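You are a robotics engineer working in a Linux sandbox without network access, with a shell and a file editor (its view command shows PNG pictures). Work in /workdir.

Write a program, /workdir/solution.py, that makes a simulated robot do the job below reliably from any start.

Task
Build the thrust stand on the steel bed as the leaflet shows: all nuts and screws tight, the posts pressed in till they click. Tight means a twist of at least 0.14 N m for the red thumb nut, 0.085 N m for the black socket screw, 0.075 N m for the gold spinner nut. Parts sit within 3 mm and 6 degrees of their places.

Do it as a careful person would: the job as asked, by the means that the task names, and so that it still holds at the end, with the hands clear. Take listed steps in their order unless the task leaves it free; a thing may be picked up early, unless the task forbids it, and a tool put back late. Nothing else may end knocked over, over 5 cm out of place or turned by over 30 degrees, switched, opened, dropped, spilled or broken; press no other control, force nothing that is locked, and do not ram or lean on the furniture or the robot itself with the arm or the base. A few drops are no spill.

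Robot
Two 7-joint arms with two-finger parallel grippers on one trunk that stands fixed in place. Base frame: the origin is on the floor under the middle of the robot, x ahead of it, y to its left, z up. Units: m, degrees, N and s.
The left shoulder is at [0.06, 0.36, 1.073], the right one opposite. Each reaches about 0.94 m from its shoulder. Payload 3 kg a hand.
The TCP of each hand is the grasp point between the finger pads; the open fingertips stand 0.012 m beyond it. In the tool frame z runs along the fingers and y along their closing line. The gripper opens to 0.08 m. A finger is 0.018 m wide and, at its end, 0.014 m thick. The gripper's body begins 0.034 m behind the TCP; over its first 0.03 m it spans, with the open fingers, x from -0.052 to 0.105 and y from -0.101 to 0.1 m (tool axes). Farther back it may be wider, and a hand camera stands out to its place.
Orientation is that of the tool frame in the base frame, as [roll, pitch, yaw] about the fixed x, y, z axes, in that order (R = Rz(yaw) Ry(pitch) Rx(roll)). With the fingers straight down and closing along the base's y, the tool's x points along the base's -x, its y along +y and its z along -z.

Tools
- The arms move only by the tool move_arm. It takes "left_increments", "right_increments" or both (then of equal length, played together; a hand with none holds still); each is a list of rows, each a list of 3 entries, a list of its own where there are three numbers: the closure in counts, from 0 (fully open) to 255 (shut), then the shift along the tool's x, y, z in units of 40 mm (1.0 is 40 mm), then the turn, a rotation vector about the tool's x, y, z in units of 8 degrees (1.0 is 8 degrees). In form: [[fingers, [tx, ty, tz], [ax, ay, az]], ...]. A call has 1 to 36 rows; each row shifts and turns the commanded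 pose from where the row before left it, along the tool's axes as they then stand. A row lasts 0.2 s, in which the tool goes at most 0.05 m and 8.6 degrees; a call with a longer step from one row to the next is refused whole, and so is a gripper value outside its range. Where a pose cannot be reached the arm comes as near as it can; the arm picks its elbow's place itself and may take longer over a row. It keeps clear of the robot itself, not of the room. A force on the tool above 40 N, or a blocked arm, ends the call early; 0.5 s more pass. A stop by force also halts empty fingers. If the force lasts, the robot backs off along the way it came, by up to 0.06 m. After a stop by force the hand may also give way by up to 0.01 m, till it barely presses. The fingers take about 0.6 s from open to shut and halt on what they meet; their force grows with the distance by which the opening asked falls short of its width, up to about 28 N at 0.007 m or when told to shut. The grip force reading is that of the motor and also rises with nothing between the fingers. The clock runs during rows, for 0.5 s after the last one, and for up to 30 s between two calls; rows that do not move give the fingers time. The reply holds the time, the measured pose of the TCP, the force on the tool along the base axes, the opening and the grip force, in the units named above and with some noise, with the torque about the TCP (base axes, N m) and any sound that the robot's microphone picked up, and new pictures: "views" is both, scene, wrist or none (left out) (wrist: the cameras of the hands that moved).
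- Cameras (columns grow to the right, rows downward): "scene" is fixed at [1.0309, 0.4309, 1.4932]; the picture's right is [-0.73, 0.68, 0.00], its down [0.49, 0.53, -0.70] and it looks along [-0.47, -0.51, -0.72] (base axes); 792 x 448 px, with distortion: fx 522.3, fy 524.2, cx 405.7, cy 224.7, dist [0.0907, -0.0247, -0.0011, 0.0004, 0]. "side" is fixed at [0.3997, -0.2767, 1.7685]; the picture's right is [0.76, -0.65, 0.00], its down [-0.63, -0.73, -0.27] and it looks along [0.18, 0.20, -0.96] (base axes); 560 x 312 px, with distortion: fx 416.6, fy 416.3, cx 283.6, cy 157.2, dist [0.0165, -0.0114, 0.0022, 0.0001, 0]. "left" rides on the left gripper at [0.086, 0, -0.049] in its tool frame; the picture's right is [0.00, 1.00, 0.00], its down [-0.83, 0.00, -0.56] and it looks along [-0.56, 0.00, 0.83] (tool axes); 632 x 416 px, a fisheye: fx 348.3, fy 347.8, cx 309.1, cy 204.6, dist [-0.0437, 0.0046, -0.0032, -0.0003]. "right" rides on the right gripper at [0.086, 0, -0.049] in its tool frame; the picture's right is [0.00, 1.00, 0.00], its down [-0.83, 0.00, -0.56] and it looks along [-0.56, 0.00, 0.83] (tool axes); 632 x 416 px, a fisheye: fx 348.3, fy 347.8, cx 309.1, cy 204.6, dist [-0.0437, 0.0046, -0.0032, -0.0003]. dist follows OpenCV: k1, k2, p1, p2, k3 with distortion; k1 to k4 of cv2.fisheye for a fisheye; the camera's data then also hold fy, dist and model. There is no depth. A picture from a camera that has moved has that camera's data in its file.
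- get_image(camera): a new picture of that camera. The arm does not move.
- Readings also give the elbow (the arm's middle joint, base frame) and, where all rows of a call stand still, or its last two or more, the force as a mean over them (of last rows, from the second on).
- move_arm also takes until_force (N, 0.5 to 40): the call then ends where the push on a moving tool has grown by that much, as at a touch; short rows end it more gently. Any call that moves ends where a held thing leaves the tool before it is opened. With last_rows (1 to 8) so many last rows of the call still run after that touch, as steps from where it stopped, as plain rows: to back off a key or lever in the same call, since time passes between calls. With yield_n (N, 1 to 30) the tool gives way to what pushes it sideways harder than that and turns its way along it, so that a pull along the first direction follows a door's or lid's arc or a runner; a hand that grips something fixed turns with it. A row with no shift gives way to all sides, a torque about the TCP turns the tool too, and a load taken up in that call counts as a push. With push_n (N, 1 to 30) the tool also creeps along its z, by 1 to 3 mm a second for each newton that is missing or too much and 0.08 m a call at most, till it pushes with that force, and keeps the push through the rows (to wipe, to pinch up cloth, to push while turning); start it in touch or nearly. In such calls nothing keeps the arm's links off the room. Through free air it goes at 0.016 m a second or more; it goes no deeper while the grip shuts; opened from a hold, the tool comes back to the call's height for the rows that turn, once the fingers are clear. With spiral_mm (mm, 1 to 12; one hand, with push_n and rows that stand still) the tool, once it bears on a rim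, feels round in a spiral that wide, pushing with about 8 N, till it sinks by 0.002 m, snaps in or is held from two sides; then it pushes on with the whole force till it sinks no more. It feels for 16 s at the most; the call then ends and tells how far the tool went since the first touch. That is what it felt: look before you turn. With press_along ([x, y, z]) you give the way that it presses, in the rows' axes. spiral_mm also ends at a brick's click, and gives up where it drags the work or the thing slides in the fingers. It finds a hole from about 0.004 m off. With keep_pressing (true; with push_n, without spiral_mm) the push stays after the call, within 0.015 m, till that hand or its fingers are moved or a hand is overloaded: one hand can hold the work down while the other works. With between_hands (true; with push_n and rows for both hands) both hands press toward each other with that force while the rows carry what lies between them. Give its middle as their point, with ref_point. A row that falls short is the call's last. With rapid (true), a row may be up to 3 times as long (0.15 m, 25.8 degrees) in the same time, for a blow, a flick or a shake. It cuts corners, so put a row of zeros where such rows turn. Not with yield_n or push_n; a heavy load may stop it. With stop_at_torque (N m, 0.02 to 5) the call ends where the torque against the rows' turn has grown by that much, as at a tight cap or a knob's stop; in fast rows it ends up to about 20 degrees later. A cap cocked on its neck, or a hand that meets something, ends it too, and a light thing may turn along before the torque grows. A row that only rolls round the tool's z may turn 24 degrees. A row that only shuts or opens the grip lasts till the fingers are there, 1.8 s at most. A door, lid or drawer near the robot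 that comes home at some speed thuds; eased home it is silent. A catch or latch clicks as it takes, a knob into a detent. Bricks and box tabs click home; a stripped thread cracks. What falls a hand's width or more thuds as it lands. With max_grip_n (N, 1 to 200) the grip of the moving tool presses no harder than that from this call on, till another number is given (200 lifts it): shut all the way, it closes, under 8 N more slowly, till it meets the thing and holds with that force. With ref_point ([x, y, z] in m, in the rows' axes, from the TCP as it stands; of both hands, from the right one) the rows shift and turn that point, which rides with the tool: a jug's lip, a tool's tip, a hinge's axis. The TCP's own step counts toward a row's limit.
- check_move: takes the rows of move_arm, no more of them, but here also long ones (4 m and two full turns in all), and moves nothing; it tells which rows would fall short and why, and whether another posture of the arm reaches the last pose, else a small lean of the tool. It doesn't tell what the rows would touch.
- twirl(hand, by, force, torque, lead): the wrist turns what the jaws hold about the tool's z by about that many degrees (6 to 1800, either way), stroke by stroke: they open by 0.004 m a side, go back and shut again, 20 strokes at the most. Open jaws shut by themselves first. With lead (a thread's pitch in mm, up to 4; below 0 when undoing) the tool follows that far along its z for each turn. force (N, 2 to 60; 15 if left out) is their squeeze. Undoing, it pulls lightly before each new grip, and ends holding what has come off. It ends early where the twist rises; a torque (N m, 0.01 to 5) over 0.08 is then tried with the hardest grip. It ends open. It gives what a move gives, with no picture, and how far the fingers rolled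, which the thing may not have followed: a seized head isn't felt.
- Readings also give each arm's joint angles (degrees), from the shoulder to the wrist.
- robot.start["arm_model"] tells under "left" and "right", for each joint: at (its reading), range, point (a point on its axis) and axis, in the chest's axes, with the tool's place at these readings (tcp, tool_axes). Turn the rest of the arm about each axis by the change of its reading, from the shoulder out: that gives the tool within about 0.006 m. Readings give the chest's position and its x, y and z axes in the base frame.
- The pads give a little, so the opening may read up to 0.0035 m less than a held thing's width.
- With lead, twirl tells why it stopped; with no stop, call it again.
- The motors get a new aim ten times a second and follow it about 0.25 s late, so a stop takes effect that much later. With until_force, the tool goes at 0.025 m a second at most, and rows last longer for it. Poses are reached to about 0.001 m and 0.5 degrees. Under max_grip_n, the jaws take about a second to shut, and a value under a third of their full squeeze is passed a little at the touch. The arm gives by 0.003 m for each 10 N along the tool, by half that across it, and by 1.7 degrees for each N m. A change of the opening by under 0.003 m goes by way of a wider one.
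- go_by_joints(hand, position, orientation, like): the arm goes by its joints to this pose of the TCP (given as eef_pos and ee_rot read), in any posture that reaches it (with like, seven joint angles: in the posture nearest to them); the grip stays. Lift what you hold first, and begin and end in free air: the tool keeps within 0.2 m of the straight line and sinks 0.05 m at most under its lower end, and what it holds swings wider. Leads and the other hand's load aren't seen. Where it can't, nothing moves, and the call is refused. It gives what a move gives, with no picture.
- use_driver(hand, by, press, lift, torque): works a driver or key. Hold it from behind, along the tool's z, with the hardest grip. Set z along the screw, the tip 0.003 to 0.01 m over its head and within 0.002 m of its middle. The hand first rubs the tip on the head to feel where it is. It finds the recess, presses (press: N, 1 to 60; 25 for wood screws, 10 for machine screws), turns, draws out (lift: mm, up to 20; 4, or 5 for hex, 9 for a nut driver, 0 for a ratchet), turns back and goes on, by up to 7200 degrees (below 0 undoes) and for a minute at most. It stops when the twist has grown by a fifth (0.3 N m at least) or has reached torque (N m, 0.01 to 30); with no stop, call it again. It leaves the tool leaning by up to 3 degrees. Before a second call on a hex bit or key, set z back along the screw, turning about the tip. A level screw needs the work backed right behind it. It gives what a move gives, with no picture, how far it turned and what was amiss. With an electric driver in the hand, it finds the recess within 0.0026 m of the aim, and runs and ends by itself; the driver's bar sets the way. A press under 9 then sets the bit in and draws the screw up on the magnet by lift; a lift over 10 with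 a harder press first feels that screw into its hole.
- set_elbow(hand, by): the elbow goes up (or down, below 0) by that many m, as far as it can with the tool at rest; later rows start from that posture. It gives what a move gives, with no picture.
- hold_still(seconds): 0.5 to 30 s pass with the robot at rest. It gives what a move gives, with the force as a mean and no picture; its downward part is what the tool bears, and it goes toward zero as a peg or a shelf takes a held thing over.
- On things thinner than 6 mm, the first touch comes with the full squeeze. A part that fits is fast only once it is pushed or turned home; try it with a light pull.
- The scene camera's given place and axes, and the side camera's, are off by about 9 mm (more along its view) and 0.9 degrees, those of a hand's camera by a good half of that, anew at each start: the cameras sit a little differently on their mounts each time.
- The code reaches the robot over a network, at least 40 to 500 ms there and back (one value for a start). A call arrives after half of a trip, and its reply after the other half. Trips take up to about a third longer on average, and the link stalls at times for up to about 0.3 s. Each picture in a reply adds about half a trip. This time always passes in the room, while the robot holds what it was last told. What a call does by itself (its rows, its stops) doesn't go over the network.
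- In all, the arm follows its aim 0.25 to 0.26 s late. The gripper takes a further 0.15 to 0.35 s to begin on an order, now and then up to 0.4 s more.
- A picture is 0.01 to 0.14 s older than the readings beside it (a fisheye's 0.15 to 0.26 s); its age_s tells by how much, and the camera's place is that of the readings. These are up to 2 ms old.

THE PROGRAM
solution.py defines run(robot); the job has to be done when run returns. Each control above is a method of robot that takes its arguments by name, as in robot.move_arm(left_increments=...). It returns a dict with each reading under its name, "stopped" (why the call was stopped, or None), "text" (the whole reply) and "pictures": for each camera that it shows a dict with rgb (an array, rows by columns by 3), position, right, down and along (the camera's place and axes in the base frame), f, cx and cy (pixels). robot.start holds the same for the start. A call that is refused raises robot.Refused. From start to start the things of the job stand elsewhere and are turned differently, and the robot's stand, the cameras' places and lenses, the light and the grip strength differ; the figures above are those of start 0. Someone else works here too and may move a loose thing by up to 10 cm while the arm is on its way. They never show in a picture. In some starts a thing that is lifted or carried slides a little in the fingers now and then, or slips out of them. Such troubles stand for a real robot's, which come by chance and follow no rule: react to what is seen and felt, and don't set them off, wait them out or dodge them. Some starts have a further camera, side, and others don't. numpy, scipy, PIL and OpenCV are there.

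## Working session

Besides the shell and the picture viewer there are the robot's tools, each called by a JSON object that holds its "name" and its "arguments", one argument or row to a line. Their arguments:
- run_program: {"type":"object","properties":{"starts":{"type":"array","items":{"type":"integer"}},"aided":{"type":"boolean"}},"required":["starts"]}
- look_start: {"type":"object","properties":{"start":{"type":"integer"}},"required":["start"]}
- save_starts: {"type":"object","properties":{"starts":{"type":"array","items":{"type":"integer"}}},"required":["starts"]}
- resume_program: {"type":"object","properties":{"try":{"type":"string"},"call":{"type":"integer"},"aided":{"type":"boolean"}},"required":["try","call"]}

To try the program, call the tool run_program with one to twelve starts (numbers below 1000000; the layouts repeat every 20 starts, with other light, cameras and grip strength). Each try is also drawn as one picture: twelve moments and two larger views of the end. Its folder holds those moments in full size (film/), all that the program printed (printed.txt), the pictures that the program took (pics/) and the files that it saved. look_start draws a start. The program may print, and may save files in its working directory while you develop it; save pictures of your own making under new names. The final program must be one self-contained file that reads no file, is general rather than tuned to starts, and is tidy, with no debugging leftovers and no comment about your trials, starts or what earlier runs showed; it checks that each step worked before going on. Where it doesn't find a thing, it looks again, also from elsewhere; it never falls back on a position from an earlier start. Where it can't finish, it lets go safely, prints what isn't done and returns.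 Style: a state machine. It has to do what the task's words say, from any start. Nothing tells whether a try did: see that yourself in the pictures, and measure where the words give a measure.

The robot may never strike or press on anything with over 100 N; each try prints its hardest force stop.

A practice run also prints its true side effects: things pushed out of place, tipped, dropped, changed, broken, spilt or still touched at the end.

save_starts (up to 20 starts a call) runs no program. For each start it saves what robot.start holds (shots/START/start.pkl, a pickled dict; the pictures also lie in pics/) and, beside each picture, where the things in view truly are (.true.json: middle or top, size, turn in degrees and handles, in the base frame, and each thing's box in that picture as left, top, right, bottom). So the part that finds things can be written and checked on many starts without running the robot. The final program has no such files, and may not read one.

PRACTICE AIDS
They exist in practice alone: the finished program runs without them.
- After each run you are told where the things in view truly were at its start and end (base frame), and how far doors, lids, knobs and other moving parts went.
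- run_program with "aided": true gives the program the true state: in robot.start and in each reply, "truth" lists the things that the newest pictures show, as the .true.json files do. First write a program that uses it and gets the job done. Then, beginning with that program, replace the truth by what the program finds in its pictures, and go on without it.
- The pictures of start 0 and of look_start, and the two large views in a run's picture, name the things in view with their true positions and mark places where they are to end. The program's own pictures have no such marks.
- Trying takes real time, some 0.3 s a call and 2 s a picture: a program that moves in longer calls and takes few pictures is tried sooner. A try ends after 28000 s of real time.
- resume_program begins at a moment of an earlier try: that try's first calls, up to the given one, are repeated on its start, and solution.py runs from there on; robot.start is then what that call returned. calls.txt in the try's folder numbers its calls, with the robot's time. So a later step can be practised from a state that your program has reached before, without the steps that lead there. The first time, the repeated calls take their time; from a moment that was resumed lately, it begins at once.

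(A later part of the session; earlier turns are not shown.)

```bash
cd /workdir/dev; sed -n 1,480p p7_job.py
```

```text
# --------------------------------------------------------------------------
# The job, as the leaflet shows it
# --------------------------------------------------------------------------

@dataclass(eq=False)
class Step:
    """One part and its place. Lengths are in millimetres."""
    part: str
    base: str
    place: tuple          # in the frame of the base
    entry: float          # height over the place at which the part meets its guide
    loose: float = 0.0    # height at which it is let go, before it is fastened
    lean: float = 0.0     # degrees by which it is set leaning
    lead: float = 0.0     # pitch of a nut that the fingers turn
    torque: float = 0.0   # twist that tightens it, with a margin
    push: float = 0.0     # force that presses it home

    @property
    def perches(self):
        """Whether the part would fall off if it were let go before its first turns."""
        return self.entry - self.loose < 2

    @property
    def thread(self):
        """Degrees by which a nut turns from loose to tight."""
        return 360 * self.loose / self.lead


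DRIVER_HOME = Step("driver", "driver stand", (0, 0, 4), 40)
DRIVER_ASIDE = Step("driver", "driver stand", (-92, 0, 3), 11, lean=4)
LEAFLET_STEPS = (
    Step("spacer", "bed", (np.mean(STUDS), 0, 0), 46),
    Step("load cell", "bed", (0, 0, 12), 34),
    *(Step("thumb nut", "bed", (x, 0, 34), 12, loose=6.5, lead=1.0, torque=0.2) for x in STUDS),
    Step("motor", "load cell", (0, 0, 14), 8),
    *(Step("screw", "load cell", (x, 0, 16), 12, loose=5, torque=0.13) for x in sorted(SCREW_HOLES)),
    DRIVER_HOME,
    Step("propeller", "load cell", (0, 0, 48), 14),
    Step("spinner nut", "load cell", (0, 0, 57), 5.5, loose=4.5, lead=0.8, torque=0.12),
    *(Step("post", "bed", (x, y, -8), 8, loose=1.7, push=20) for x, y in GUARD_SPOTS),
    Step("guard ring", "bed", (0, 0, 55.5), 12, loose=4.5),
)
PROPELLER_STEP = next(step for step in LEAFLET_STEPS if step.part == "propeller")
*POST_STEPS, RING_STEP = GUARD_STEPS = LEAFLET_STEPS[-4:]
SCREW_STEPS = [step for step in LEAFLET_STEPS if step.part == "screw"]
LOOSE_PARTS = ("guard ring", "load cell", "motor", "spacer", "propeller", "thumb nut", "spinner nut", "screw")
# Things on which a part may come to lie, and at which height over the bench.
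SUPPORTS = {"bed": 10, "propeller stand": 13, "rack": 14, "driver stand": 14, "load cell": 44, "motor": 50}
SPARE_HOLE_LEAN = 11

FIRST_LOOKS = ((0.5, -0.25), (0.5, 0.0), (0.6, -0.2), (0.5, -0.4))
PARKING = {"left": pointing_down((0.30, 0.62, 1.15)), "right": pointing_down((0.48, -0.34, 1.12))}
SURVEY_LOOKS = ((-0.1, -0.22, -25), (-0.1, 0.0, -25), (-0.1, 0.24, -25),
                (0.1, 0.24, -10), (0.1, 0.0, -10), (0.1, -0.22, -10))
CALIBRATION_LOOKS = ((0.2, -90, 0), (0.15, -90, -25), (0.2, 0, 15), (0.2, 0, -30),
                     (0.15, 90, -25), (0.2, 90, 0), (0.18, 170, -15))
MOUNT_DOUBT = spread(5, 5, 7, 0.6, 0.6, 0.6)
MOST_SETBACKS = 12


def hover_height(kind, pose, tool):
    """How far over a tool pose the fingers are well clear of the thing between them."""
    return max(70 * MM, apply(pose, kind.shape.corners)[:, 2].max() - tool[2, 3] + 40 * MM)


def hover_pose(thing, grasp):
    tool = thing.pose @ inverse(grasp.approach)
    return raised(tool, hover_height(thing.kind, thing.pose, tool))


class State(enum.Enum):
    PREPARE = enum.auto()
    SURVEY = enum.auto()
    NEXT_STEP = enum.auto()
    LOCATE = enum.auto()
    GRIP = enum.auto()
    STAGE = enum.auto()
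    SHOVE = enum.auto()
    DRIVE = enum.auto()
    CARRY = enum.auto()
    SET_IN = enum.auto()
    CHECK = enum.auto()
    STRAIGHTEN = enum.auto()
    TWIRL = enum.auto()
    PRESS = enum.auto()
    RECOVER = enum.auto()
    INSPECT = enum.auto()
    ALIGN = enum.auto()
    GIVE_UP = enum.auto()
    DONE = enum.auto()


class Builder:
    """The state machine. Each state is the method of its name and returns the next state."""

    def __init__(self, robot):
        self.right, self.left = Hand(robot, "right"), Hand(robot, "left")
        self.hand = self.right
        self.bench = Bench()
        self.first_view = None
        self.surveyed = False
        self.step = self.thing = self.goal = None
        self.agenda = list(LEAFLET_STEPS)
        self.seated = {}       # step -> the thing that sits at its place
        self.fastened = set()
        self.done = set()
        self.turned = 0.0      # degrees by which the present nut has been turned on
        self.setbacks = 0

    def run(self):
        state = State.PREPARE
        while state is not State.DONE:
            try:
                state = getattr(self, state.name.lower())()
            except Trouble as trouble:
                print(f"Setback: {trouble}.")
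                if isinstance(trouble, Dropped):
                    self.lose(self.hand.load, self.hand.pose @ self.hand.hold)
                    self.hand.load = None
                self.setbacks += 1
                state = State.RECOVER
            except Exception as fault:
                print(f"Fault: {fault!r}.")
                self.setbacks += 4
                state = State.DONE if state is State.GIVE_UP else State.RECOVER
            if self.setbacks > MOST_SETBACKS and state is not State.DONE:
                state = State.GIVE_UP

    # ---- Looking -----------------------------------------------------------

    def look_at(self, target, reach, yaw=0.0, tilt=0.0, earlier=()):
        """A list with one view of the point, or with none if the hand can't get there."""
        tool = plan_view(self.bench, self.right, np.array(target), reach, yaw, tilt, earlier)
        if tool is None:
            return []
        self.right.ask_opening(FULL_OPENING)
        travel(self.bench, self.right, tool)
        return [self.right.look()]

    def look_from_sides(self, target, reach):
        """Views of a point from the hand's own side and from one across it."""
        own = wrap(yaw_of(self.right.aim) - 180)
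        views = self.look_at(target, reach, own, -10)
        return views + self.look_at(target, reach, own - math.copysign(90, own - 30), 0, views)

    def look_round(self, yaw=0.0):
        middle = self.bench.named("bed")[0].centre
        return [view for x, y, tilt in SURVEY_LOOKS
                for view in self.look_at((middle[0] + x, middle[1] + y, self.bench.height), 0.3, yaw, tilt)]

    def find_loose_parts(self, views):
        """Gives a pose to each loose part that has none yet and shows in the views."""
        bench = self.bench
        for name in LOOSE_PARTS:
            missing = [thing for thing in bench.named(name) if thing.pose is None]
            support = SUPPORTS["propeller stand"] * MM * (name == "propeller")
            area = bench.area(KINDS[name].shape)
            fits = bench.detect(KINDS[name], views, area, support, count=6 * len(missing)) if missing else []
            for thing in missing:
                score, pose = best_of([fit for fit in fits if bench.overlap(thing.kind.shape, fit[1]) < 2 * MM])
                thing.pose = pose if score > SURE_MERIT else None

    def calibrate(self, views, reaches, marks_only=False):
        """Fits the camera's mount and the bed together; what else is known moves with the bed."""
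        bed = self.bench.named("bed")[0]
        pose = refine(BED, bed.pose, views, bed.pose, spread(10, 10, 5, yaw=2), self.bench.blockers(bed),
                      reaches, marks_only, MOUNT_DOUBT)
        correction = pose @ inverse(bed.pose)
        for thing in self.bench.known():
            thing.pose = correction @ thing.pose
        self.bench.height = pose[2, 3] - 10 * MM

    def track(self, views):
        """Keeps the places of the bed and the holders under the hand up to date."""
        hand = self.hand
        held = [(hand.load.kind.shape, hand.pose @ hand.hold)] if hand.load else []
        for base in self.bench.known():
            below = np.hypot(*(base.centre - hand.pose[:3, 3])[:2]) < base.kind.shape.radius
            if views and below and base.kind.name in ("bed", "rack", "driver stand"):
                self.bench.track(base, views, held)

    def measure(self, thing):
        """Takes the place of a part on which others are to sit."""
        views = self.look_from_sides(apply(thing.pose, (0, 0, 0.02)), 0.15)
        self.track(views)
        shape, blockers = thing.kind.shape, self.bench.blockers(thing)
        level = flat(*thing.pose[:2, 3], self.bench.height + 22 * MM, yaw_of(thing.pose))
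        score, pose = settle_on(thing.kind, level, views, blockers, 3) if views else (0, None)
        if score < LEAST_MERIT:
            raise Trouble(f"the {thing.kind.name} can't be seen in its place")
        thing.pose = refine(shape, pose, views, pose, spread(0.5, 0.5, yaw=0.3), blockers, (1.5, 1, 1), True)

    def holders(self, kind):
        """Poses in which a thing of a kind would stand in a holder or sit on its guide."""
        poses = []
        if kind.name == "post":
            poses += [rack.pose @ shift(x * MM, 0, 6 * MM) for rack in self.bench.named("rack") for x in RACK_HOLES]
        if kind.name == "driver":
            poses += [seat for yaw in (0, -20, 20) for seat in self.seats(DRIVER_HOME, yaw)] + self.seats(DRIVER_ASIDE)
        elif self.step and self.step.part == kind.name:
            yaws = range(0, 180, 10) if self.step is PROPELLER_STEP else [0]
            poses += [raised(self.place(self.step), height * MM) @ turn("z", yaw)
                      for height in np.arange(0, self.step.entry + 5, 5) for yaw in yaws]
        taken = [thing.pose for thing in self.bench.known() if thing.kind is kind]
        return [pose for pose in poses if all(distance(pose, other) > 8 * MM for other in taken)]

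    def fit_in_holder(self, kind, pose, views, skip=None):
        lean = min(8.0, 0.4 / kind.shape.radius)
        yaw = lean * (kind.period > 0)
        return fit_within(kind.shape, pose, views, self.bench.blockers(skip), kind.shape.centre * (1, 1, 0),
                          spread(0, 0, 3, lean / 2, lean / 2, yaw), spread(0.6, 0.6, 2, lean / 2, lean / 2, yaw))

    def candidates(self, kind, views, area, guesses=(), thorough=True):
        """(merit, pose) pairs for the ways in which a thing may lie in an area, best first: in
        a holder, flat on something or, failing that in a thorough search, propped against something."""
        if not views:
            return []
        bench, shape = self.bench, kind.shape
        fits = [self.fit_in_holder(kind, pose, nearest_views(apply(pose, shape.centre), views) or views)
                for pose in self.holders(kind) if common_area(area, area_round(apply(pose, shape.centre), 5 * MM))]
        supports = [(0.0, common_area(area, bench.area(shape)))]
        for name, height in SUPPORTS.items():
            for below in bench.named(name):
                if below.pose is not None and (name not in LOOSE_PARTS or below in self.seated.values()):
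                    corners = apply(below.pose, below.kind.shape.corners)
                    reach = zip(corners.min(0) - shape.radius / 2, corners.max(0) + shape.radius / 2)
                    supports.append((height * MM, common_area(area, reach)))
        for falls, count in ((kind.rests, 6), (kind.propped_rests, 1))[:1 + thorough]:
            found = [fit for (height, part), fall in itertools.product(supports, falls) if part
                     for fit in bench.detect(kind, views, part, height, fall, count)]
            likeliest = [pose for _, pose in sorted(found, key=lambda fit: -fit[0])[:4]]
            fits += found + [bench.fit_propped(kind, pose, views) for pose in likeliest + list(guesses)]
            if fits:
                best = best_of(fits)[1]
                fits += [bench.fit_propped(kind, best @ shift(*pivot) @ turn(axis, 180) @ shift(*-pivot), views)
                         for pivot in kind.pivots for axis in "xyz"]
            if best_of(fits)[0] > SURE_MERIT:
                break
        return sorted(fits, key=lambda fit: -fit[0])

    def check_neighbours(self, views, area):
        """Looks for the loose parts in an area that a falling one has knocked from their places."""
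        bench = self.bench
        if PROPELLER_STEP in self.seated:
            self.propeller_swing(views)
        for thing in bench.known():
            if thing.kind.name in LOOSE_PARTS and thing not in self.seated.values():
                blockers, around = bench.blockers(thing), area_round(thing.centre, 60 * MM)
                if (common_area(area, area_round(thing.centre, MM))
                        and share_in_sight(thing.kind.shape, thing.pose, views, blockers) > 0.5
                        and settle_on(thing.kind, thing.pose, views, blockers, 3)[0] < LEAST_MERIT):
                    self.lose(thing)
                    score, pose = best_of(self.candidates(thing.kind, views, around, thorough=False))
                    thing.pose = pose if score > SURE_MERIT else None

    def propeller_swing(self, views):
        """By how many degrees the propeller has swung out of line on its shaft; the views bring that up to date."""
        propeller, place = self.seated[PROPELLER_STEP], self.place(PROPELLER_STEP)
        score, pose = best_of([self.fit_in_holder(propeller.kind, place @ turn("z", yaw), views, propeller)
                               for yaw in range(0, 180, 10) if views])
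        if score > LEAST_MERIT:
            propeller.pose = pose
        return wrap(yaw_of(inverse(place) @ propeller.pose), 180)

    def examine(self, thing, pose):
        """Looks at a spot where the thing may be from three sides; gives its pose there, or None.
        The views differ in reach too, as a shiny part may hardly show from close by."""
        middle, views = apply(pose, thing.kind.shape.centre), []
        thing.pose = pose
        try:
            for yaw, reach in ((-95, 0.13), (25, 0.21), (145, 0.17)):
                views += self.look_at(middle, reach + 0.6 * thing.kind.shape.radius,
                                      yaw + 25 * (int(self.setbacks) % 3), 0 if views else -10, views)
        finally:
            thing.pose = None
        score, pose = best_of(self.candidates(thing.kind, views, area_round(middle, 20 * MM), [pose]))
        return pose if score > FAIR_MERIT - 0.01 * self.setbacks else None

    def likely_poses(self, thing):
        """Where a lost thing may be: where it was left, near there, or anywhere on the bench."""
        bench, shape = self.bench, thing.kind.shape

        def likeliest(views, area, thorough):
            middles = []
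            for score, pose in self.candidates(thing.kind, views, area, thorough=thorough):
                middle = apply(pose, shape.centre)
                if score > LEAST_MERIT / 2 and len(middles) < 3:
                    if all(np.linalg.norm(middle - other) > 20 * MM for other in middles):
                        middles.append(middle)
                        yield pose

        if thing.last_pose is not None:
            if apply(thing.last_pose, shape.corners)[:, 2].min() < bench.height + 15 * MM:
                yield thing.last_pose
            spot = (*apply(thing.last_pose, shape.centre)[:2], bench.height + 20 * MM)
            views, area = self.look_from_sides(spot, 0.27), area_round(spot, 0.13)
            self.check_neighbours(views, area)
            yield from likeliest(views, area, True)
        yield from likeliest(self.look_round(yaw=(0, 45, -45)[int(self.setbacks) % 3]), bench.area(shape), False)

    def look_again_at(self, thing):
        """Brings the pose of a thing under the hand up to date, unless other things hide it."""
        views, shape = [self.hand.look()], thing.kind.shape
        self.track(views)
        blockers = self.bench.blockers(thing)
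        if share_in_sight(shape, thing.pose, views, blockers) < 0.3:
            return
        if shape.height > 50 * MM and lean_of(thing.pose) < 20:
            score, pose = self.fit_in_holder(thing.kind, thing.pose, views, thing)
        else:
            score, pose = settle_on(thing.kind, thing.pose, views, blockers, 4)
        if score < (LEAST_MERIT if self.setbacks else SURE_MERIT):
            self.lose(thing)
            raise Trouble(f"the {thing.kind.name} is no longer where it was")
        thing.pose = pose

    def look_at_load(self):
        """Brings the pose of the held thing up to date; tells how far it has shifted, as far as is known."""
        hand, shape = self.hand, self.hand.load.kind.shape
        view = hand.look()
        score, pose = fit_in_fingers(shape, hand.pose @ hand.hold, view, hand.grasp.contact)
        before = hand.hold
        if score > LEAST_MERIT:
            hand.hold = inverse(hand.pose) @ pose
        self.track([view])
        if score < LEAST_MERIT / 2:
            return np.inf
        return np.linalg.norm(apply(hand.hold, shape.corners) - apply(before, shape.corners), axis=1).max()

    # ---- Places ------------------------------------------------------------

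    def place(self, step):
        return self.bench.named(step.base)[0].pose @ shift(*(np.array(step.place) * MM))

    def seats(self, step, yaw=0.0):
        """The ways in which a part that has been set in may have come to rest."""
        place = self.place(step) @ turn("z", yaw)
        if step.lead:
            return [raised(place, height * MM) for height in np.arange(0, step.entry + 1, 5)]
        if step.lean:
            return [place] + [place @ turn("z", side) @ turn("y", SPARE_HOLE_LEAN) @ turn("z", -side)
                              for side in range(0, 360, 30)]
        return [raised(place, step.loose / 3 * MM)]

    def open_steps(self):
        """The present step, and those that may take its turn as they need a part of the same kind."""
        step = self.step
        return [step] + [other for other in self.agenda if other.part == step.part != "driver"
                         and other is not step and other not in self.seated]

    def goals(self):
        """The poses in which the present part may be set in, however it is held, and their costs."""
        period = self.thing.kind.period
        yaws = np.arange(0, 360, period if period > 60 else 7.5)
        options = list(itertools.product(enumerate(self.open_steps()), yaws))
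        poses = np.array([raised(self.place(step), step.loose * MM) @ turn("x", step.lean) @ turn("z", yaw)
                          for (_, step), yaw in options])
        costs = np.array([6.0 * rank + 10 * (step.part == "driver" and yaw != 0) for (rank, step), yaw in options])
        return lambda holds: (poses, costs)

    def take_turn(self, step):
        """Makes a step the present one, ahead of that which was."""
        first, second = self.agenda.index(self.step), self.agenda.index(step)
        self.agenda[first], self.agenda[second] = step, self.step
        self.step = step

    def sits(self, step, pose, height_mm):
        """Whether a pose is at the step's place, or no more than so high over it."""
        relative, kind = inverse(self.place(step)) @ pose, KINDS[step.part]
        turned = abs(wrap(yaw_of(relative), kind.period)) if kind.period > 60 else 0.0
        heights = apply(relative, kind.shape.corners)[:, 2] - kind.shape.corners[:, 2]
        return (np.hypot(*relative[:2, 3]) < 2.5 * MM and turned < 5 and lean_of(relative) < 10 + 2 * step.lean
                and -5 * MM < heights.mean() < height_mm * MM and heights.max() < (height_mm + 2) * MM)

    def is_in(self, pose):
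        """Whether the present part is far enough in to be fastened, or to stay."""
        step = self.step
        return self.sits(step, pose, step.entry + 1.5 if step.lead or step in GUARD_STEPS else step.loose + 2.5)

    def posts_are_fast(self):
        """Whether as many clicks hold as there are posts in the bed."""
        return self.right.clicks + self.left.clicks >= sum(step in self.seated for step in POST_STEPS)

    def is_threaded(self, step):
        """Whether a nut or screw was last known to be some way along its thread."""
        return step.torque and self.sits(step, self.seated[step].pose, step.loose - 1.5)

    def driver_is_in_the_way(self):
        driver = self.bench.named("driver")[0]
        return (self.thing is not driver and driver.pose is not None and self.sits(DRIVER_HOME, driver.pose, 5)
                and distance(driver.pose, self.thing.pose) < 0.14)

    def plan_driver_detour(self):
        """Has the driver wait in a spare hole of its stand till the present step is done."""
        self.agenda.insert(self.agenda.index(self.step), replace(DRIVER_ASIDE))
        if DRIVER_HOME in self.done:
            self.done.remove(DRIVER_HOME)
            self.agenda.remove(DRIVER_HOME)
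            self.agenda.insert(self.agenda.index(self.step) + 1, DRIVER_HOME)

    # ---- Handling ----------------------------------------------------------

    def lose(self, thing, last_pose=None):
        thing.pose, thing.last_pose = None, thing.pose if last_pose is None else last_pose
        self.seated = {step: other for step, other in self.seated.items() if other is not thing}

    def snag(self, tool, what):
        """A trouble that makes later plans shun this pose of the tool."""
        self.bench.snags.append(tool)
        return Trouble(what)

    def park(self, hand):
        travel(self.bench, hand, PARKING[hand.side])

    def come_down_to(self, tool):
        """Brings the open fingers down round something, from above it."""
        hand = self.hand
        touched = hand.lower(hand.aim[2, 3] - tool[2, 3] - 25 * MM)
        if not touched:
            hand.home_in(raised(tool, 25 * MM))
            touched = hand.lower(hand.pose[2, 3] - tool[2, 3])
        return not touched or hand.pose[2, 3] - tool[2, 3] < 1.5 * MM

    def reach_round(self, thing, tools, opening):
        """Brings the open fingers round a thing that is to stay where it is, in the best of some tool poses."""
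        index = easiest(self.bench, self.hand, tools, opening, skip=thing)
        if index is None:
            raise Trouble(f"the fingers can't get round the {thing.kind.name}")
        self.hand.ask_opening(opening)
        travel(self.bench, self.hand, raised(tools[index], 50 * MM))
        if not self.come_down_to(tools[index]):
            raise Trouble(f"the fingers met something on their way to the {thing.kind.name}")

    def pick_up(self, grasp):
        """Grips the present part from above and lifts it."""
        hand, thing = self.hand, self.thing
        tool = thing.pose @ inverse(grasp.approach)
        self.lose(thing)
        if not self.come_down_to(tool):
            raise self.snag(tool, f"the fingers met something on their way to the {thing.kind.name}")
        hand.set_opening(0)
        if not -4.5 * MM < hand.opening - grasp.width < 3 * MM or hand.opening < 2 * MM:
            hand.set_opening(grasp.opening)
            raise self.snag(tool, f"the fingers did not get the {thing.kind.name}")
        x, _, z = apply(inverse(hand.pose) @ tool, grasp.contact) - grasp.contact
        hand.load, hand.grasp = thing, grasp
        hand.hold = hand.first_hold = shift(x, 0, z) @ grasp.hold
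        if not hand.ease_to(raised(hand.aim, 45 * MM), 14):
            hand.let_go(grasp.opening)
            raise self.snag(tool, f"the {thing.kind.name} does not come free")

    def carry_over(self, goals, height):
        """Takes the load to above the best of its goals, and tells which that is."""
        hand = self.hand
        poses, costs = goals(hand.hold[None])
        poses, costs = poses.reshape(-1, 4, 4), costs.ravel()
        tools = poses @ inverse(hand.hold)
        index = easiest(self.bench, hand, tools, (hand.grasp.width, hand.grasp.opening), costs)
        if index is None:
            index = easiest(self.bench, hand, raised(tools, 4 * MM), hand.opening + 4 * MM, costs)
        if index is not None:
            travel(self.bench, hand, raised(tools[index], height))
            return poses[index]
        return None

    def put_aside(self):
        """Sets the load down on a free spot of the mat."""
        hand, thing = self.hand, self.hand.load
        goal = self.carry_over(set_downs(self.bench, (self.right, hand), thing), 50 * MM)
        hand.lower(52 * MM if goal is not None else hand.pose[2, 3] - self.bench.height, stride=3 * MM)
        self.lose(thing, hand.pose @ hand.hold)
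        hand.let_go(hand.grasp.opening)
        hand.rise(hover_height(thing.kind, thing.last_pose, hand.pose))

    def holds_end_on(self):
        """Whether the load's axis lies along the tool's, as it must to be turned."""
        return lean_of(self.hand.hold) > 177 and np.hypot(*self.hand.hold[:2, 3]) < 3 * MM
```

```bash
cd /workdir/dev; sed -n 480,931p p7_job.py
```

```text
    def turn_nut(self):
        """Turns the nut between the fingers on, for as long as one call lasts.
        Fingers that slip round it are asked for less of a margin."""
        hand, step = self.hand, self.step
        slipping = self.turned > 1.4 * step.thread
        self.turned += hand.twirl(1800, step.lead, step.torque * (0.82 if slipping else 1))
        if "rose to the torque" in hand.stop:
            self.fastened.add(step)
        elif slipping or hand.stop:
            self.setbacks += 1.5

    def turn_screw(self, step, tip):
        """Drives the screw under the tip; tells by how much, and whether the twist has stopped it."""
        hand, turned = self.hand, 0.0
        for _ in range(12):
            turned += hand.work_driver(3600, step.torque)
            if hand.stop or np.hypot(*apply(inverse(self.place(step)) @ hand.pose, tip)[:2]) > 3.5 * MM:
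                break
            self.seated[step].pose = raised(self.place(step), step.loose / 2 * MM)
            upright = pointing_down(apply(hand.pose, tip), yaw_of(hand.pose) - 180) @ shift(*-tip)
            hand.follow([upright])
            hand.home_in(upright, tip)
        return turned, "twist" in hand.stop

    def feel_in(self, height, guided):
        """Pushes the load, which has touched something, down its guide; height() tells how far it has yet to go."""
        hand, step = self.hand, self.step
        if height() > max(guided - 2.5 * MM, 2 * MM):
            hand.push_down(step.push or 7, spiral_mm=min(6, 3 + self.setbacks))
        elif step.push:
            hand.push_down(step.push, ARM_SPLAY)
        before = guided - 0.5 * MM
        while 1.5 * MM < height() < before - 2 * MM:
            before = height()
            hand.push_down(step.push or 6)

    def after_seating(self, pose):
        """Notes that the present part sits at its place, and tells what it needs next."""
        step, thing = self.step, self.thing
        thing.pose, self.seated[step] = pose, thing
        if step.part == "load cell" and self.setbacks < MOST_SETBACKS - 4:
            if abs((inverse(self.place(step)) @ pose)[1, 3]) > 0.8 * MM:
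                return State.STRAIGHTEN
        if step.lead:
            slack = 4.5 if self.turned > 0.6 * step.thread else 2
            if not (step in self.fastened and self.sits(step, pose, slack)):
                return State.TWIRL
        if step in GUARD_STEPS and self.setbacks < MOST_SETBACKS - 2:
            if not (self.posts_are_fast() and self.sits(step, pose, 2.5)):
                return State.PRESS
        if step.part == "driver":
            self.seated.pop(step)
            if step is DRIVER_HOME and not self.fastened.issuperset(SCREW_STEPS):
                return State.NEXT_STEP
        self.done.add(step)
        return State.NEXT_STEP

    # ---- The states --------------------------------------------------------

    def prepare(self):
        """Clears the left arm away and finds the bed."""
        self.bench = Bench()
        self.park(self.left)
        for x, y in FIRST_LOOKS:
            self.right.ask_opening(FULL_OPENING)
            travel(self.bench, self.right, pointing_down((x, y, 1.15), 0, -15) @ shift(*-CAMERA_ON_TOOL))
            self.first_view = self.right.look()
            views = [self.first_view]
            score, pose = best_of(self.bench.detect(KINDS["bed"], views, area_round((0.62, -0.2), 0.4, 0.55)))
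            if pose is not None:
                score, _ = fit_within(BED, pose, views, (), BED.centre, spread(4, 4, 16), spread(5, 5, 8, 1, 1, 1))
            if score > SURE_MERIT:
                self.bench.add("bed", pose)
                self.bench.find_mat(views)
                return State.SURVEY
        raise Trouble("the steel bed is not in sight")

    def survey(self):
        """Finds everything on the bench, and how the hand's camera sits."""
        bench = self.bench
        bench.unseen_height = KINDS["driver"].shape.height + 15 * MM
        views = [self.first_view] + self.look_round()
        self.calibrate(views, (12, 10, 8, 6, 4, 3, 2, 1.5, 1))
        bench.find_mat(views)
        for name in ("leaflet", "driver stand", "rack"):
            score, pose = best_of(bench.detect(KINDS[name], views, bench.mat, count=8))
            if score < LEAST_MERIT:
                raise Trouble(f"the {name} is not in sight")
            bench.add(name, pose)
        bench.add("driver", bench.named("driver stand")[0].pose @ shift(z=4 * MM))
        for pose in self.holders(KINDS["post"]):
            bench.add("post", pose)
        bench.unseen_height = MOTOR.height
        bed = bench.named("bed")[0]
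        close = [view for look in CALIBRATION_LOOKS for view in self.look_at(bed.pose[:3, 3], *look)]
        self.calibrate(views + close, (24, 20, 16, 12, 10, 8, 6, 4, 3, 2, 1.5, 1))
        self.calibrate(views + close, (2, 1.5, 1, 1), marks_only=True)
        if len(close) < 3 or merit(BED, bed.pose, close, bench.blockers(bed)) < SURE_MERIT:
            raise Trouble("the views of the bed do not agree")
        bench.find_mat(views)
        for step in LEAFLET_STEPS:
            if step.part in LOOSE_PARTS:
                bench.add(step.part)
        self.find_loose_parts(views)
        for yaw in (60, -60):
            if len(bench.known()) < len(bench.things):
                self.find_loose_parts(self.look_round(yaw))
        for propeller in (thing for thing in bench.named("propeller") if thing.pose is not None):
            score, pose = best_of(bench.detect(KINDS["propeller stand"], views, area_round(propeller.centre, 0.04)))
            bench.add("propeller stand", pose if score > LEAST_MERIT / 2 else None)
        bench.unseen_height = 0.0
        self.surveyed = True
        return State.NEXT_STEP

    def next_step(self):
        waiting = [step for step in self.agenda if step not in self.done]
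        if not waiting:
            return State.INSPECT
        step = waiting[0]
        if step is not self.step:
            if step.part == "motor":
                self.measure(self.bench.named(step.base)[0])
            if not self.seated.keys() & POST_STEPS:
                self.right.clicks = self.left.clicks = 0
            self.step, self.setbacks, self.bench.snags = step, 0, []
        if step in self.seated:
            self.thing = self.seated[step]
            return State.CHECK
        spare = [thing for thing in self.bench.named(step.part) if thing not in self.seated.values()]
        if self.thing not in spare:
            self.thing = min(spare, key=lambda thing: thing.pose is None)
        return State.LOCATE if self.thing.pose is None else State.GRIP

    def locate(self):
        """Searches for the present part: where it was last, then all over the bench."""
        thing, bench = self.thing, self.bench
        bench.unseen_height = thing.kind.shape.height + 5 * MM
        try:
            found = (self.examine(thing, guess) for guess in self.likely_poses(thing))
            pose = next((pose for pose in found if pose is not None), None)
        finally:
            bench.unseen_height = 0.0
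        if pose is None:
            self.setbacks += 2
            raise Trouble(f"the {thing.kind.name} can't be found")
        thing.pose = pose
        return self.after_seating(pose) if self.is_in(pose) else State.NEXT_STEP

    def grip(self):
        """Looks at the part once more from just above, and picks it up."""
        hand, thing = self.hand, self.thing
        for looks in itertools.count():
            grasp = plan_grasp(self.bench, hand, thing, self.goals(), self.step.perches)
            if grasp is None:
                return State.STAGE
            hover = hover_pose(thing, grasp)
            stays = distance(hand.aim, hover) < 8 * MM and angle_between(hand.aim, hover) < 30
            hand.ask_opening(grasp.opening)
            travel(self.bench, hand, hover)
            if looks > (0 if stays else 2):
                break
            self.look_again_at(thing)
        self.pick_up(grasp)
        self.look_at_load()
        return State.DRIVE if self.step is DRIVER_HOME else State.CARRY

    def stage(self):
        """Moves a part that can't go straight to its place to a free spot, and turns it toward upright."""
        thing = self.thing
        for hand in (self.right, self.left):
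            grasp = plan_grasp(self.bench, hand, thing, set_downs(self.bench, (self.right, hand), thing))
            if grasp is not None:
                break
            if self.driver_is_in_the_way():
                self.plan_driver_detour()
                return State.NEXT_STEP
        else:
            return State.SHOVE
        self.setbacks += 1
        if hand is self.left:
            self.park(self.right)
        self.hand = hand
        hand.ask_opening(grasp.opening)
        travel(self.bench, hand, hover_pose(thing, grasp))
        self.pick_up(grasp)
        if hand is self.right:
            self.look_at_load()
        self.put_aside()
        return State.RECOVER

    def shove(self):
        """Pushes a part that no hand can grip where it lies into the open."""
        hand, thing = self.hand, self.thing
        stroke = plan_shove(self.bench, hand, thing)
        self.setbacks += 1.5
        if stroke is None:
            self.lose(thing)
            raise Trouble(f"no hand can get at the {self.step.part}")
        start, end = stroke
        height = hover_height(thing.kind, thing.pose, start)
        hand.ask_opening(0)
        travel(self.bench, hand, raised(start, height))
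        self.lose(thing)
        if not self.come_down_to(start):
            raise self.snag(start, f"the fingers met something behind the {self.step.part}")
        hand.ease_to(end, 6)
        gone = (hand.pose - start)[:3, 3] * (1, 1, 0)
        thing.last_pose = shift(*gone) @ thing.last_pose
        self.bench.snags.append(start)
        hand.follow([shift(*(-3 * MM * unit(gone))) @ hand.aim])
        hand.rise(height)
        return State.RECOVER

    def drive(self):
        """Tightens the next loose screw with the driver that the hand holds."""
        hand = self.hand
        step = next((step for step in SCREW_STEPS if step not in self.fastened), None)
        if step not in self.seated or lean_of(hand.hold) < 170:
            return State.CARRY

        def head():
            return apply(self.place(step), (0, 0, SCREW.height))

        def over_head(yaw):
            return pointing_down(head() + (step.loose + 4.5) * MM * UP, yaw) @ shift(*-hand.hold[:3, 3])

        yaws = range(0, 360, 15)
        index = easiest(self.bench, hand, [over_head(yaw) for yaw in yaws], hand.opening)
        if index is None:
            raise Trouble("the driver can't be brought over the screw")
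        travel(self.bench, hand, raised(over_head(yaws[index]), 30 * MM))
        self.look_at_load()
        if lean_of(hand.hold) < 177.5:
            self.setbacks += 1
            return State.CARRY
        start, tip = over_head(yaws[index]), hand.hold[:3, 3]
        if not self.come_down_to(start):
            raise Trouble("the driver's tip met something over the screw")
        hand.home_in(start, tip)
        turned, stopped = self.turn_screw(step, tip)
        if not stopped:
            hand.lower(20 * MM)
        depth = head()[2] - apply(hand.pose, tip)[2]
        hand.rise(40 * MM)
        if stopped and depth > 1.5 * MM:
            self.seated[step].pose = self.place(step)
            self.fastened.add(step)
            return State.DRIVE
        if depth > 4 * MM and not self.is_threaded(step):
            self.lose(self.seated[step])
            self.done.discard(step)
            raise Trouble("the screw is no longer in its hole")
        if turned < 90:
            raise Trouble("the driver has not turned the screw")
        self.setbacks += 0.4
        return State.DRIVE

    def carry(self):
        """Takes the part to above its place and sees how it sits in the fingers."""
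        for _ in range(3):
            goal = self.carry_over(self.goals(), (self.step.entry - self.step.loose + 35) * MM)
            if goal is None:
                break
            self.take_turn(min(self.open_steps(), key=lambda step: distance(self.place(step), goal)))
            self.goal = inverse(self.place(self.step)) @ goal
            if self.look_at_load() < 4 * MM:
                if self.holds_end_on() or not self.step.perches:
                    return State.SET_IN
                break
        self.put_aside()
        raise Trouble(f"the {self.step.part} has to be gripped anew")

    def set_in(self):
        """Lowers the part on to its guide, feels it in and lets go."""
        hand, step, centre = self.hand, self.step, self.thing.kind.shape.centre
        goal, guided = self.place(step) @ self.goal, (step.entry - step.loose) * MM
        tool = goal @ inverse(hand.hold)
        start = raised(tool, guided + 3 * MM)

        def height():
            return (apply(hand.pose @ hand.hold, centre) - apply(goal, centre))[2]

        foot, over = apply(hand.hold, centre * (1, 1, 0)), raised(tool, hand.aim[2, 3] - tool[2, 3])
        hand.follow([over])
        hand.home_in(over, foot)
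        if hand.lower(hand.pose[2, 3] - start[2, 3]) and height() > guided + 5 * MM:
            raise self.snag(tool, f"the {step.part} touched something too early")
        hand.home_in(start, foot)
        has_slid = distance(hand.hold @ shift(*centre), hand.first_hold @ shift(*centre)) > 3 * MM
        doubtful = has_slid and step is not RING_STEP
        if not hand.lower(height() + (6 if doubtful else 2) * MM, stride=2 * MM) and doubtful:
            hand.rise(guided + 30 * MM)
            hand.hold = hand.first_hold
            return State.SET_IN
        self.feel_in(height, guided)
        if height() > 2.5 * MM:
            self.look_at_load()
            if height() > max(2.5 * MM, 0.4 * guided):
                if self.setbacks % 4 == 3 and step.part != "driver":
                    hand.rise(guided + 10 * MM)
                    self.put_aside()
                raise self.snag(tool, f"the {step.part} did not go in")
        self.thing.pose, self.seated[step], self.turned = goal, self.thing, 0.0
        if step.perches:
            hand.load = None
            self.turn_nut()
        hand.let_go(hand.grasp.opening)
        hand.rise(60 * MM)
        return State.CHECK

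    def check(self):
        """Sees that the part sits at its place. A screw hardly shows on the
        black mount; it has been felt to go in, and the driver will feel it again."""
        step, thing = self.step, self.thing
        radius = thing.kind.shape.radius
        over_it = np.hypot(*(self.hand.pose[:2, 3] - thing.centre[:2])) < radius + 10 * MM
        for from_here in (True, False) if over_it else (False,):
            views = [self.hand.look()] if from_here else self.look_from_sides(thing.centre, 0.13 + radius)
            self.track(views)
            if step in SCREW_STEPS:
                return self.after_seating(thing.pose)
            seats = self.seats(step, yaw_of(inverse(self.place(step)) @ thing.pose))
            score, pose = best_of([self.fit_in_holder(thing.kind, seat, views, thing) for seat in seats if views])
            if score > FAIR_MERIT and self.is_in(pose):
                return self.after_seating(pose)
        if self.is_threaded(step):
            self.setbacks += 1
            return self.after_seating(thing.pose)
        self.lose(thing)
        raise Trouble(f"the {step.part} is not seen at its place")

    def straighten(self):
        """Pinches the free end of the load cell into line, as the studs leave it some play."""
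        hand, opening = self.hand, 44 * MM
        tools = [self.place(self.step) @ pointing_down((0, 0, 16 * MM), yaw) for yaw in (0, 180)]
        self.setbacks += 3
        self.reach_round(self.thing, tools, opening)
        hand.set_opening(21 * MM)
        hand.set_opening(opening)
        hand.rise(50 * MM)
        return State.CHECK

    def twirl(self):
        """Grips the nut anew and turns it on; one that has bound too high up is first backed off."""
        hand, step, nut = self.hand, self.step, self.thing
        place = self.place(step)
        spot = (*place[:2, 3], max(nut.pose[2, 3], place[2, 3]) + 15.5 * MM)
        opening = nut.kind.grips[0][0] + 12 * MM
        self.reach_round(nut, [pointing_down(spot, yaw) for yaw in range(0, 360, 15)], opening)
        if step in self.fastened:
            self.fastened.remove(step)
            self.turned += hand.twirl(-300, step.lead, 2 * step.torque)
            self.setbacks += 2
        self.turn_nut()
        hand.set_opening(opening)
        hand.rise(50 * MM)
        return State.CHECK

    def press(self):
        """Presses on one post after the other with the shut fingers, through the
        ring if that is on, till all have clicked and the present part is down."""
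        hand, thing = self.hand, self.thing
        is_down = self.sits(self.step, thing.pose, 2.5)
        top = POST.height + 4 * MM * (RING_STEP in self.seated)
        hand.ask_opening(0)
        for step in (step for step in reversed(POST_STEPS) if step in self.seated):
            spot = apply(self.place(step), (0, 0, top)) + FINGERTIP_BEYOND * UP
            tools = [pointing_down(spot + 6 * MM * UP, yaw) for yaw in range(0, 360, 30)]
            index = easiest(self.bench, hand, raised(np.array(tools), 12 * MM * (not is_down)), 0)
            if index is None:
                raise Trouble("the fingers can't get at a post")
            travel(self.bench, hand, raised(tools[index], 25 * MM))
            self.come_down_to(raised(tools[index], -3 * MM))
            hand.push_down(min(28, 15 + 2 * self.setbacks), ARM_SPLAY)
            hand.rise(30 * MM)
            if is_down and self.posts_are_fast():
                break
        self.setbacks += 1
        self.look_at(thing.centre, 0.13 + thing.kind.shape.radius, wrap(yaw_of(hand.aim) - 180))
        return State.CHECK

    def recover(self):
        """Gets the hands clear and takes the job up again."""
        hand = self.hand
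        if hand.pose[2, 3] < self.bench.height + 0.2:
            hand.rise(50 * MM)
        if hand is self.left:
            if hand.load:
                self.put_aside()
            self.park(hand)
            self.hand = self.right
        if not self.surveyed:
            return State.PREPARE
        if self.hand.load:
            return State.DRIVE if self.step is DRIVER_HOME else State.CARRY
        return State.NEXT_STEP

    def inspect(self):
        """Takes a last look at the finished stand and clears the hand away."""
        views = self.look_from_sides(self.place(RING_STEP)[:3, 3], 0.22)
        self.track(views)
        if abs(self.propeller_swing(views)) > 3 and self.setbacks < MOST_SETBACKS - 2:
            return State.ALIGN
        ring = self.seated[RING_STEP]
        if views:
            _, ring.pose = self.fit_in_holder(ring.kind, ring.pose, views, ring)
        faults = [f"the {step.part} is not quite at its place" for step in (PROPELLER_STEP, RING_STEP)
                  if not self.sits(step, self.seated[step].pose, 3)]
        if not self.posts_are_fast():
            faults.append("a post was not heard to click")
        self.park(self.right)
        print("Not done: " + "; ".join(faults) + "." if faults else "The thrust stand is built.")
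        return State.DONE

    def align(self):
        """Swings the propeller back into line, with a blade between the fingers."""
        hand, propeller, opening = self.hand, self.seated[PROPELLER_STEP], 26 * MM
        hub, swing = shift(*propeller.pose[:3, 3]), self.propeller_swing([])
        tools = [propeller.pose @ turn("z", side) @ pointing_down((36 * MM, -MM, 10 * MM), yaw)
                 for side in (0, 180) for yaw in (0, 180)]
        arcs = np.array([[hub @ turn("z", angle) @ inverse(hub) @ tool for angle in np.linspace(0, -swing, 12)]
                         for tool in tools])
        costs = strains(self.bench, hand, arcs.reshape(-1, 4, 4), opening, propeller).reshape(len(arcs), -1).max(1)
        self.setbacks += 3
        if not np.isfinite(costs.min()):
            raise Trouble("the fingers can't get at the propeller")
        arc = arcs[costs.argmin()]
        self.reach_round(propeller, arc[:1], opening)
        hand.set_opening(16 * MM)
        for tool in arc[1:]:
            if not hand.ease_to(tool, 5):
                break
        hand.set_opening(opening)
        hand.rise(60 * MM)
        return State.INSPECT

    def give_up(self):
        """Lets go safely and tells what is not done."""
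        for action in (self.put_aside,) * bool(self.hand.load) + (lambda: self.park(self.hand),):
            try:
                action()
            except Trouble as trouble:
                print(f"Setback: {trouble}.")
        undone = [step.part for step in LEAFLET_STEPS
                  if step not in self.done or (step in SCREW_STEPS and step not in self.fastened)]
        print("Not done: " + ", ".join(undone) + ".")
        return State.DONE


def run(robot):
    Builder(robot).run()
```

```bash
cd /workdir/dev; cat p4_arm.py; cat t96.py; cat t98.py
```

```text
# --------------------------------------------------------------------------
# The arms
# --------------------------------------------------------------------------

ROW_SHIFT, ROW_TURN, MOST_ROWS = 40 * MM, 8.0, 36
SHUT = 255
LIGHT_TOUCH = 3.0
ARM_SPLAY = 0.19  # how far the tool strays outward as the arm gives under a push


class Trouble(Exception):
    """Something did not go as it should."""


class Dropped(Trouble):
    """The held thing has left the fingers."""


class ArmModel:
    """Kinematics of one arm, from the joint axes that the robot reports."""

    def __init__(self, start, side):
        model = start["arm_model"][side]
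        chest = np.array(start["chest position"], float)
        self.at = np.radians(model["at"])
        self.limits = np.radians(model["range"])
        self.points = np.array(model["point"], float) + chest
        self.axes = unit(model["axis"])
        self.tool = shift(*(np.array(model["tcp"]) + chest))
        self.tool[:3, :3] = Rotation.from_matrix(np.array(model["tool_axes"]).T).as_matrix()
        self.sense = float(np.sign(self.axes[0, 2]))

    def forward(self, joints):
        """Tool poses, joint points and joint axes for rows of joint angles."""
        pose = np.tile(np.eye(4), (len(joints), 1, 1))
        points, axes = [], []
        for point, axis, angle in zip(self.points, self.axes, (joints - self.at).T):
            points.append(pose[:, :3, :3] @ point + pose[:, :3, 3])
            axes.append(pose[:, :3, :3] @ axis)
            step = np.tile(np.eye(4), (len(joints), 1, 1))
            step[:, :3, :3] = Rotation.from_rotvec(angle[:, None] * axis).as_matrix()
            step[:, :3, 3] = point - step[:, :3, :3] @ point
            pose = pose @ step
        return pose @ self.tool, np.stack(points, 1), np.stack(axes, 1)

    def _approach(self, joints, poses, free):
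        """Turns the free joints by as little as brings the tool to the poses; also tells if it gets there."""
        joints = joints.copy()
        for _ in range(20):
            tool, points, axes = self.forward(joints)
            twist = Rotation.from_matrix(poses[:, :3, :3] @ tool[:, :3, :3].transpose(0, 2, 1)).as_rotvec()
            miss = np.hstack([poses[:, :3, 3] - tool[:, :3, 3], 0.2 * twist])
            if np.abs(miss).max() < 1e-4:
                break
            slope = np.concatenate([np.cross(axes, tool[:, None, :3, 3] - points), 0.2 * axes], -1)[:, free]
            normal = slope.transpose(0, 2, 1) @ slope + 1e-5 * np.eye(6)
            step = (slope @ np.linalg.solve(normal, miss[..., None]))[..., 0]
            joints[:, free] += step / np.maximum(1, np.abs(step).max(1, keepdims=True) / 0.4)
        return joints, np.abs(miss).max(1) < 5e-4

    def room(self, joints):
        """How many degrees the joints stay inside their limits; a nearly
        straight elbow or wrist is as bad as a limit."""
        room = np.degrees(np.minimum(joints - self.limits[:, 0], self.limits[:, 1] - joints))
        room[..., 3] = np.minimum(room[..., 3], np.degrees(joints[..., 3]) - 28)
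        room[..., 5] = np.minimum(room[..., 5], np.degrees(joints[..., 5]) - 5)
        return room.min(-1)

    def solve(self, poses, swivel=0.0):
        """Joint angles for each pose, with the elbow upright or swivelled by
        so many degrees, and their room (below 0: out of reach)."""
        poses = np.asarray(poses)
        ahead = poses[:, :3, 3] - 0.3 * poses[:, :3, 2] - self.points[0]
        bearing = np.arctan2(ahead[:, 1], ahead[:, 0])
        yaw = np.arctan2(-poses[:, 0, 1], poses[:, 1, 1])
        joints = np.tile(np.radians([0.0, 25.0, 0.0, 125.0, 0.0, 40.0, 0.0]), (len(poses), 1))
        joints[:, 2], joints[:, 6] = np.radians(swivel), self.sense * (bearing - yaw)
        joints[:, 0] = self.sense * bearing - joints[:, 2]
        joints, reached = self._approach(joints, poses, [0, 1, 3, 4, 5, 6])
        middle = self.limits.mean(1)
        joints = middle + wrap(joints - middle, 2 * math.pi)
        return joints, np.where(reached, self.room(joints), -1.0)

    def trace(self, joints, way):
        """The joint angles (poses, rows, 7) that the arm picks for itself along a way, from rows of angles."""
        passed = []
        for pose in way:
            joints, _ = self._approach(joints, pose[None], slice(None))
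            passed.append(joints)
        return np.array(passed)

    def links(self, joints):
        """Points (rows, balls, points, 3) on balls that enclose the arm's links."""
        _, points, axes = self.forward(joints)
        elbow, wrist = points[:, 3], points[:, 4]
        balls = [(points[:, 2], 0.065), ((points[:, 0] + points[:, 2]) / 2, 0.065),
                 (elbow + 0.055 * axes[:, 3], 0.056), (elbow - 0.055 * axes[:, 3], 0.056),
                 (0.7 * elbow + 0.3 * wrist, 0.075), (0.35 * elbow + 0.65 * wrist, 0.06),
                 (wrist, 0.049), (wrist + 0.07 * axes[:, 5], 0.056)]
        outward = unit([way for way in itertools.product((-1, 0, 1), (-1, 0, 1), (-1, 0)) if any(way)])
        return np.stack([centre[:, None] + radius * outward for centre, radius in balls], 1)


class Hand:
    """One arm with its gripper and camera.

    pose is the measured pose of the tool and aim the commanded one. While the
    hand holds a thing, its load, hold is that thing's pose in the tool frame, and
    first_hold what that was as it was picked up. clicks counts the catches heard
    to snap in, less those heard to pop out."""

    def __init__(self, robot, side):
        self.robot, self.side = robot, side
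        self.arm = ArmModel(robot.start, side)
        self.mount = np.eye(4)
        self.closure = 0
        self.load = self.hold = self.first_hold = self.grasp = None
        self.clicks = 0
        self._read(robot.start)
        self.aim = self.pose

    def _read(self, reply):
        self.pose = shift(*reply[f"{self.side}_eef_pos"])
        self.pose[:3, :3] = Rotation.from_euler("xyz", reply[f"{self.side}_ee_rot"], degrees=True).as_matrix()
        self.joints = np.radians(reply[f"{self.side}_joint angles"])
        self.opening = reply[f"{self.side}_gripper_width"]
        self.stop = reply["stopped"] or ""
        heard = "".join(line for line in reply["text"].splitlines() if line.startswith("heard"))
        self.clicks += heard.count("snap") - heard.count("pop")

    def _call(self, control, keeps_aim=True, **arguments):
        try:
            reply = control(**arguments)
        except self.robot.Refused as refusal:
            self.aim = self.pose
            raise Trouble(f"a move was refused: {refusal}") from refusal
        self._read(reply)
        if self.stop or not keeps_aim:
            self.aim = self.pose
        if self.load and ("left the tool" in self.stop or self.opening < 2 * MM):
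            raise Dropped(f"the {self.load.kind.name} has slipped out of the fingers")
        return reply

    def _play(self, rows, **options):
        return self._call(self.robot.move_arm, **{f"{self.side}_increments": rows}, **options)

    def _rows_to(self, goal, stride):
        twist = pose_twist(inverse(self.aim) @ goal)
        count = max(1, math.ceil(np.linalg.norm(twist[:3]) / stride),
                    math.ceil(math.degrees(np.linalg.norm(twist[3:])) / ROW_TURN))
        step, spin = twist[:3] / count, twist[3:] / count
        self.aim = goal
        return [[self.closure, (Rotation.from_rotvec(-index * spin).apply(step) / ROW_SHIFT).tolist(),
                 (np.degrees(spin) / ROW_TURN).tolist()] for index in range(count)]

    def _still_rows(self, count=1):
        return [[self.closure, [0, 0, 0], [0, 0, 0]]] * count

    def follow(self, poses, stride=ROW_SHIFT):
        """Goes through free air, in straight lines from pose to pose."""
        rows = [row for pose in poses for row in self._rows_to(pose, stride)]
        for first in range(0, len(rows), MOST_ROWS):
            self._play(rows[first:first + MOST_ROWS])
            if self.stop:
                raise Trouble(f"the {self.side} arm was stopped on its way: {self.stop}")

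    def rise(self, height):
        self.follow([raised(self.aim, height)], 20 * MM)
        self.aim = self.pose

    def ease_to(self, goal, most_force):
        """Goes slowly in a straight line, unless that takes too much force; tells whether it got there."""
        self._play(self._rows_to(goal, 5 * MM), keeps_aim=False, until_force=most_force)
        return not self.stop

    def lower(self, depth, force=LIGHT_TOUCH, stride=4 * MM):
        """Goes straight down till it bears on something; tells whether it does.
        A touch counts once a second try gets no farther."""
        start, touched_at = self.aim, np.inf
        while True:
            self._play(self._rows_to(raised(start, -depth), max(stride, depth / 30)), until_force=force)
            if "row's line" in self.stop:
                self.aim = raised(start, self.pose[2, 3] - start[2, 3])
            if not self.stop or touched_at - self.pose[2, 3] < MM:
                return bool(self.stop)
            touched_at = self.pose[2, 3]

    def push_down(self, force, inward=0.0, **options):
        """Pushes with a force; the push may slant toward the shoulder."""
        way = inward * unit((self.arm.points[0] - self.pose[:3, 3]) * (1, 1, 0)) - UP
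        self._play(self._still_rows(4), keeps_aim=False, push_n=force,
                   press_along=(self.pose[:3, :3].T @ unit(way)).tolist(), **options)

    def home_in(self, goal, point=(0, 0, 0)):
        """Takes out what the arm misses a pose by, at a point of the tool frame."""
        for _ in range(4):
            about = shift(*apply(self.pose, point))
            miss = pose_twist(inverse(about) @ goal @ inverse(self.pose) @ about)
            if np.hypot(*miss[:2]) < 0.3 * MM and abs(miss[2]) < MM and np.degrees(np.abs(miss[3:]).max()) < 0.45:
                break
            self.follow([about @ twist_pose(0.75 * miss) @ inverse(about) @ self.aim])

    def take_posture(self, pose, joints):
        """Goes to a pose by the joints; the tool may swing wide on the way."""
        angles = Rotation.from_matrix(pose[:3, :3]).as_euler("xyz", degrees=True)
        self._call(self.robot.go_by_joints, hand=self.side, position=pose[:3, 3].tolist(),
                   orientation=angles.tolist(), like=np.degrees(joints).tolist())
        self.aim = self.pose if self.stop else pose

    def ask_opening(self, width):
        self.closure = int(np.clip(round(SHUT * (1 - width / FULL_OPENING)), 0, SHUT))

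    def set_opening(self, width):
        self.ask_opening(width)
        self._play(self._still_rows())

    def let_go(self, width):
        self.load = None
        self.set_opening(width)

    def look(self):
        reply = self._play(self._still_rows(), views="wrist")
        return View(reply["pictures"][self.side], self.mount, self.pose, self.opening)

    def twirl(self, degrees, lead, torque):
        """Turns what is between the fingers; tells by how much."""
        reply = self._call(self.robot.twirl, keeps_aim=False, hand=self.side, by=degrees, force=30,
                           lead=math.copysign(lead, degrees), torque=torque)
        self.ask_opening(self.opening)
        return reply["fingers rolled"]

    def work_driver(self, degrees, torque):
        """Turns a screw with the held driver; tells by how much."""
        return self._call(self.robot.use_driver, keeps_aim=False, hand=self.side, by=degrees,
                          press=10, lift=5, torque=torque).get("turned", 0.0)
from world import *
V=loadp('022_start213'); v=byn(V,291); W=bench_of(v); b=Builder(FakeRobot(13)); b.bench=W; h=b.right; h.aim=v.tool
th=W.named('screw')[1]; W.mat=((0.352,0.928),(-0.503,0.213)); rel=W.relief(th)
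for z in(17,14):
  for spot in ((0,7),(0,9.5),(-2.5,4),(-4,8),(-5.5,5),(-6.5,9.5)):
    for roll in(0,5):
        O=list(itertools.product(np.arange(225,316,7.5),np.arange(0,46,5)))
        T=np.array([pointing_down(apply(th.pose,(0,0,z*MM)),y)@turn('x',roll)@turn('y',-t)@shift(-spot[0]*MM,0,-spot[1]*MM) for y,t in O])
        wall=W.wall_gap(apply_each(T,HAND.corners)); P=apply_each(T,HAND.cloud)
        H=[rel.headroom(P,m)*1e3 for m in range(3)]
        ok=np.flatnonzero((wall>1.5*MM)&(H[0]>0))
        for i in ok[np.argsort(-H[0][ok]-H[1][ok])][:3]: print('z',z,spot,'roll',roll,'yaw %.1f tilt %d wall %.1f'%(*O[i],wall[i]*1e3),'head %.1f %.1f %.1f'%(H[0][i],H[1][i],H[2][i]))
from world import *
V=loadp('022_start220'); v=byn(V,633); W=bench_of(v); b=Builder(FakeRobot(0)); b.bench=W; h=b.right; h.aim=v.tool; W.mat=((0.502,1.07),(-0.503,0.213))
th=[t for t in W.named('screw') if t.pose is None][0]; th.pose=flat(0.5559,-0.0689,0.7429,-32.8)@turn('y',81)
goals=set_downs(W,(h,h),th); rel=W.relief(); n=0
for cost,width,frames,shutting,tilt,contact,opening in grasp_groups(th):
    if shutting is not frames or opening-width<15*MM or abs(tilt)<30 or width>12*MM: continue
    st=turn('y',-tilt)@shift(*-contact); T,Hd=shutting@st,inverse(frames@st)@th.pose
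    hr=rel.headroom(apply_each(T,fingers(opening).cloud),Relief.TIGHT); hh=rel.headroom(apply_each(T,HAND.corners),Relief.FAIR)
    if abs(tilt)<=55 and hr.max()>-0.5*MM:
        P,C=goals(Hd); print('cost %.1f'%cost,tilt,contact*1e3,'fingers',hr*1e3,'hand',hh*1e3,'goal',C.min(1)); n+=1
    if n>24: break
```

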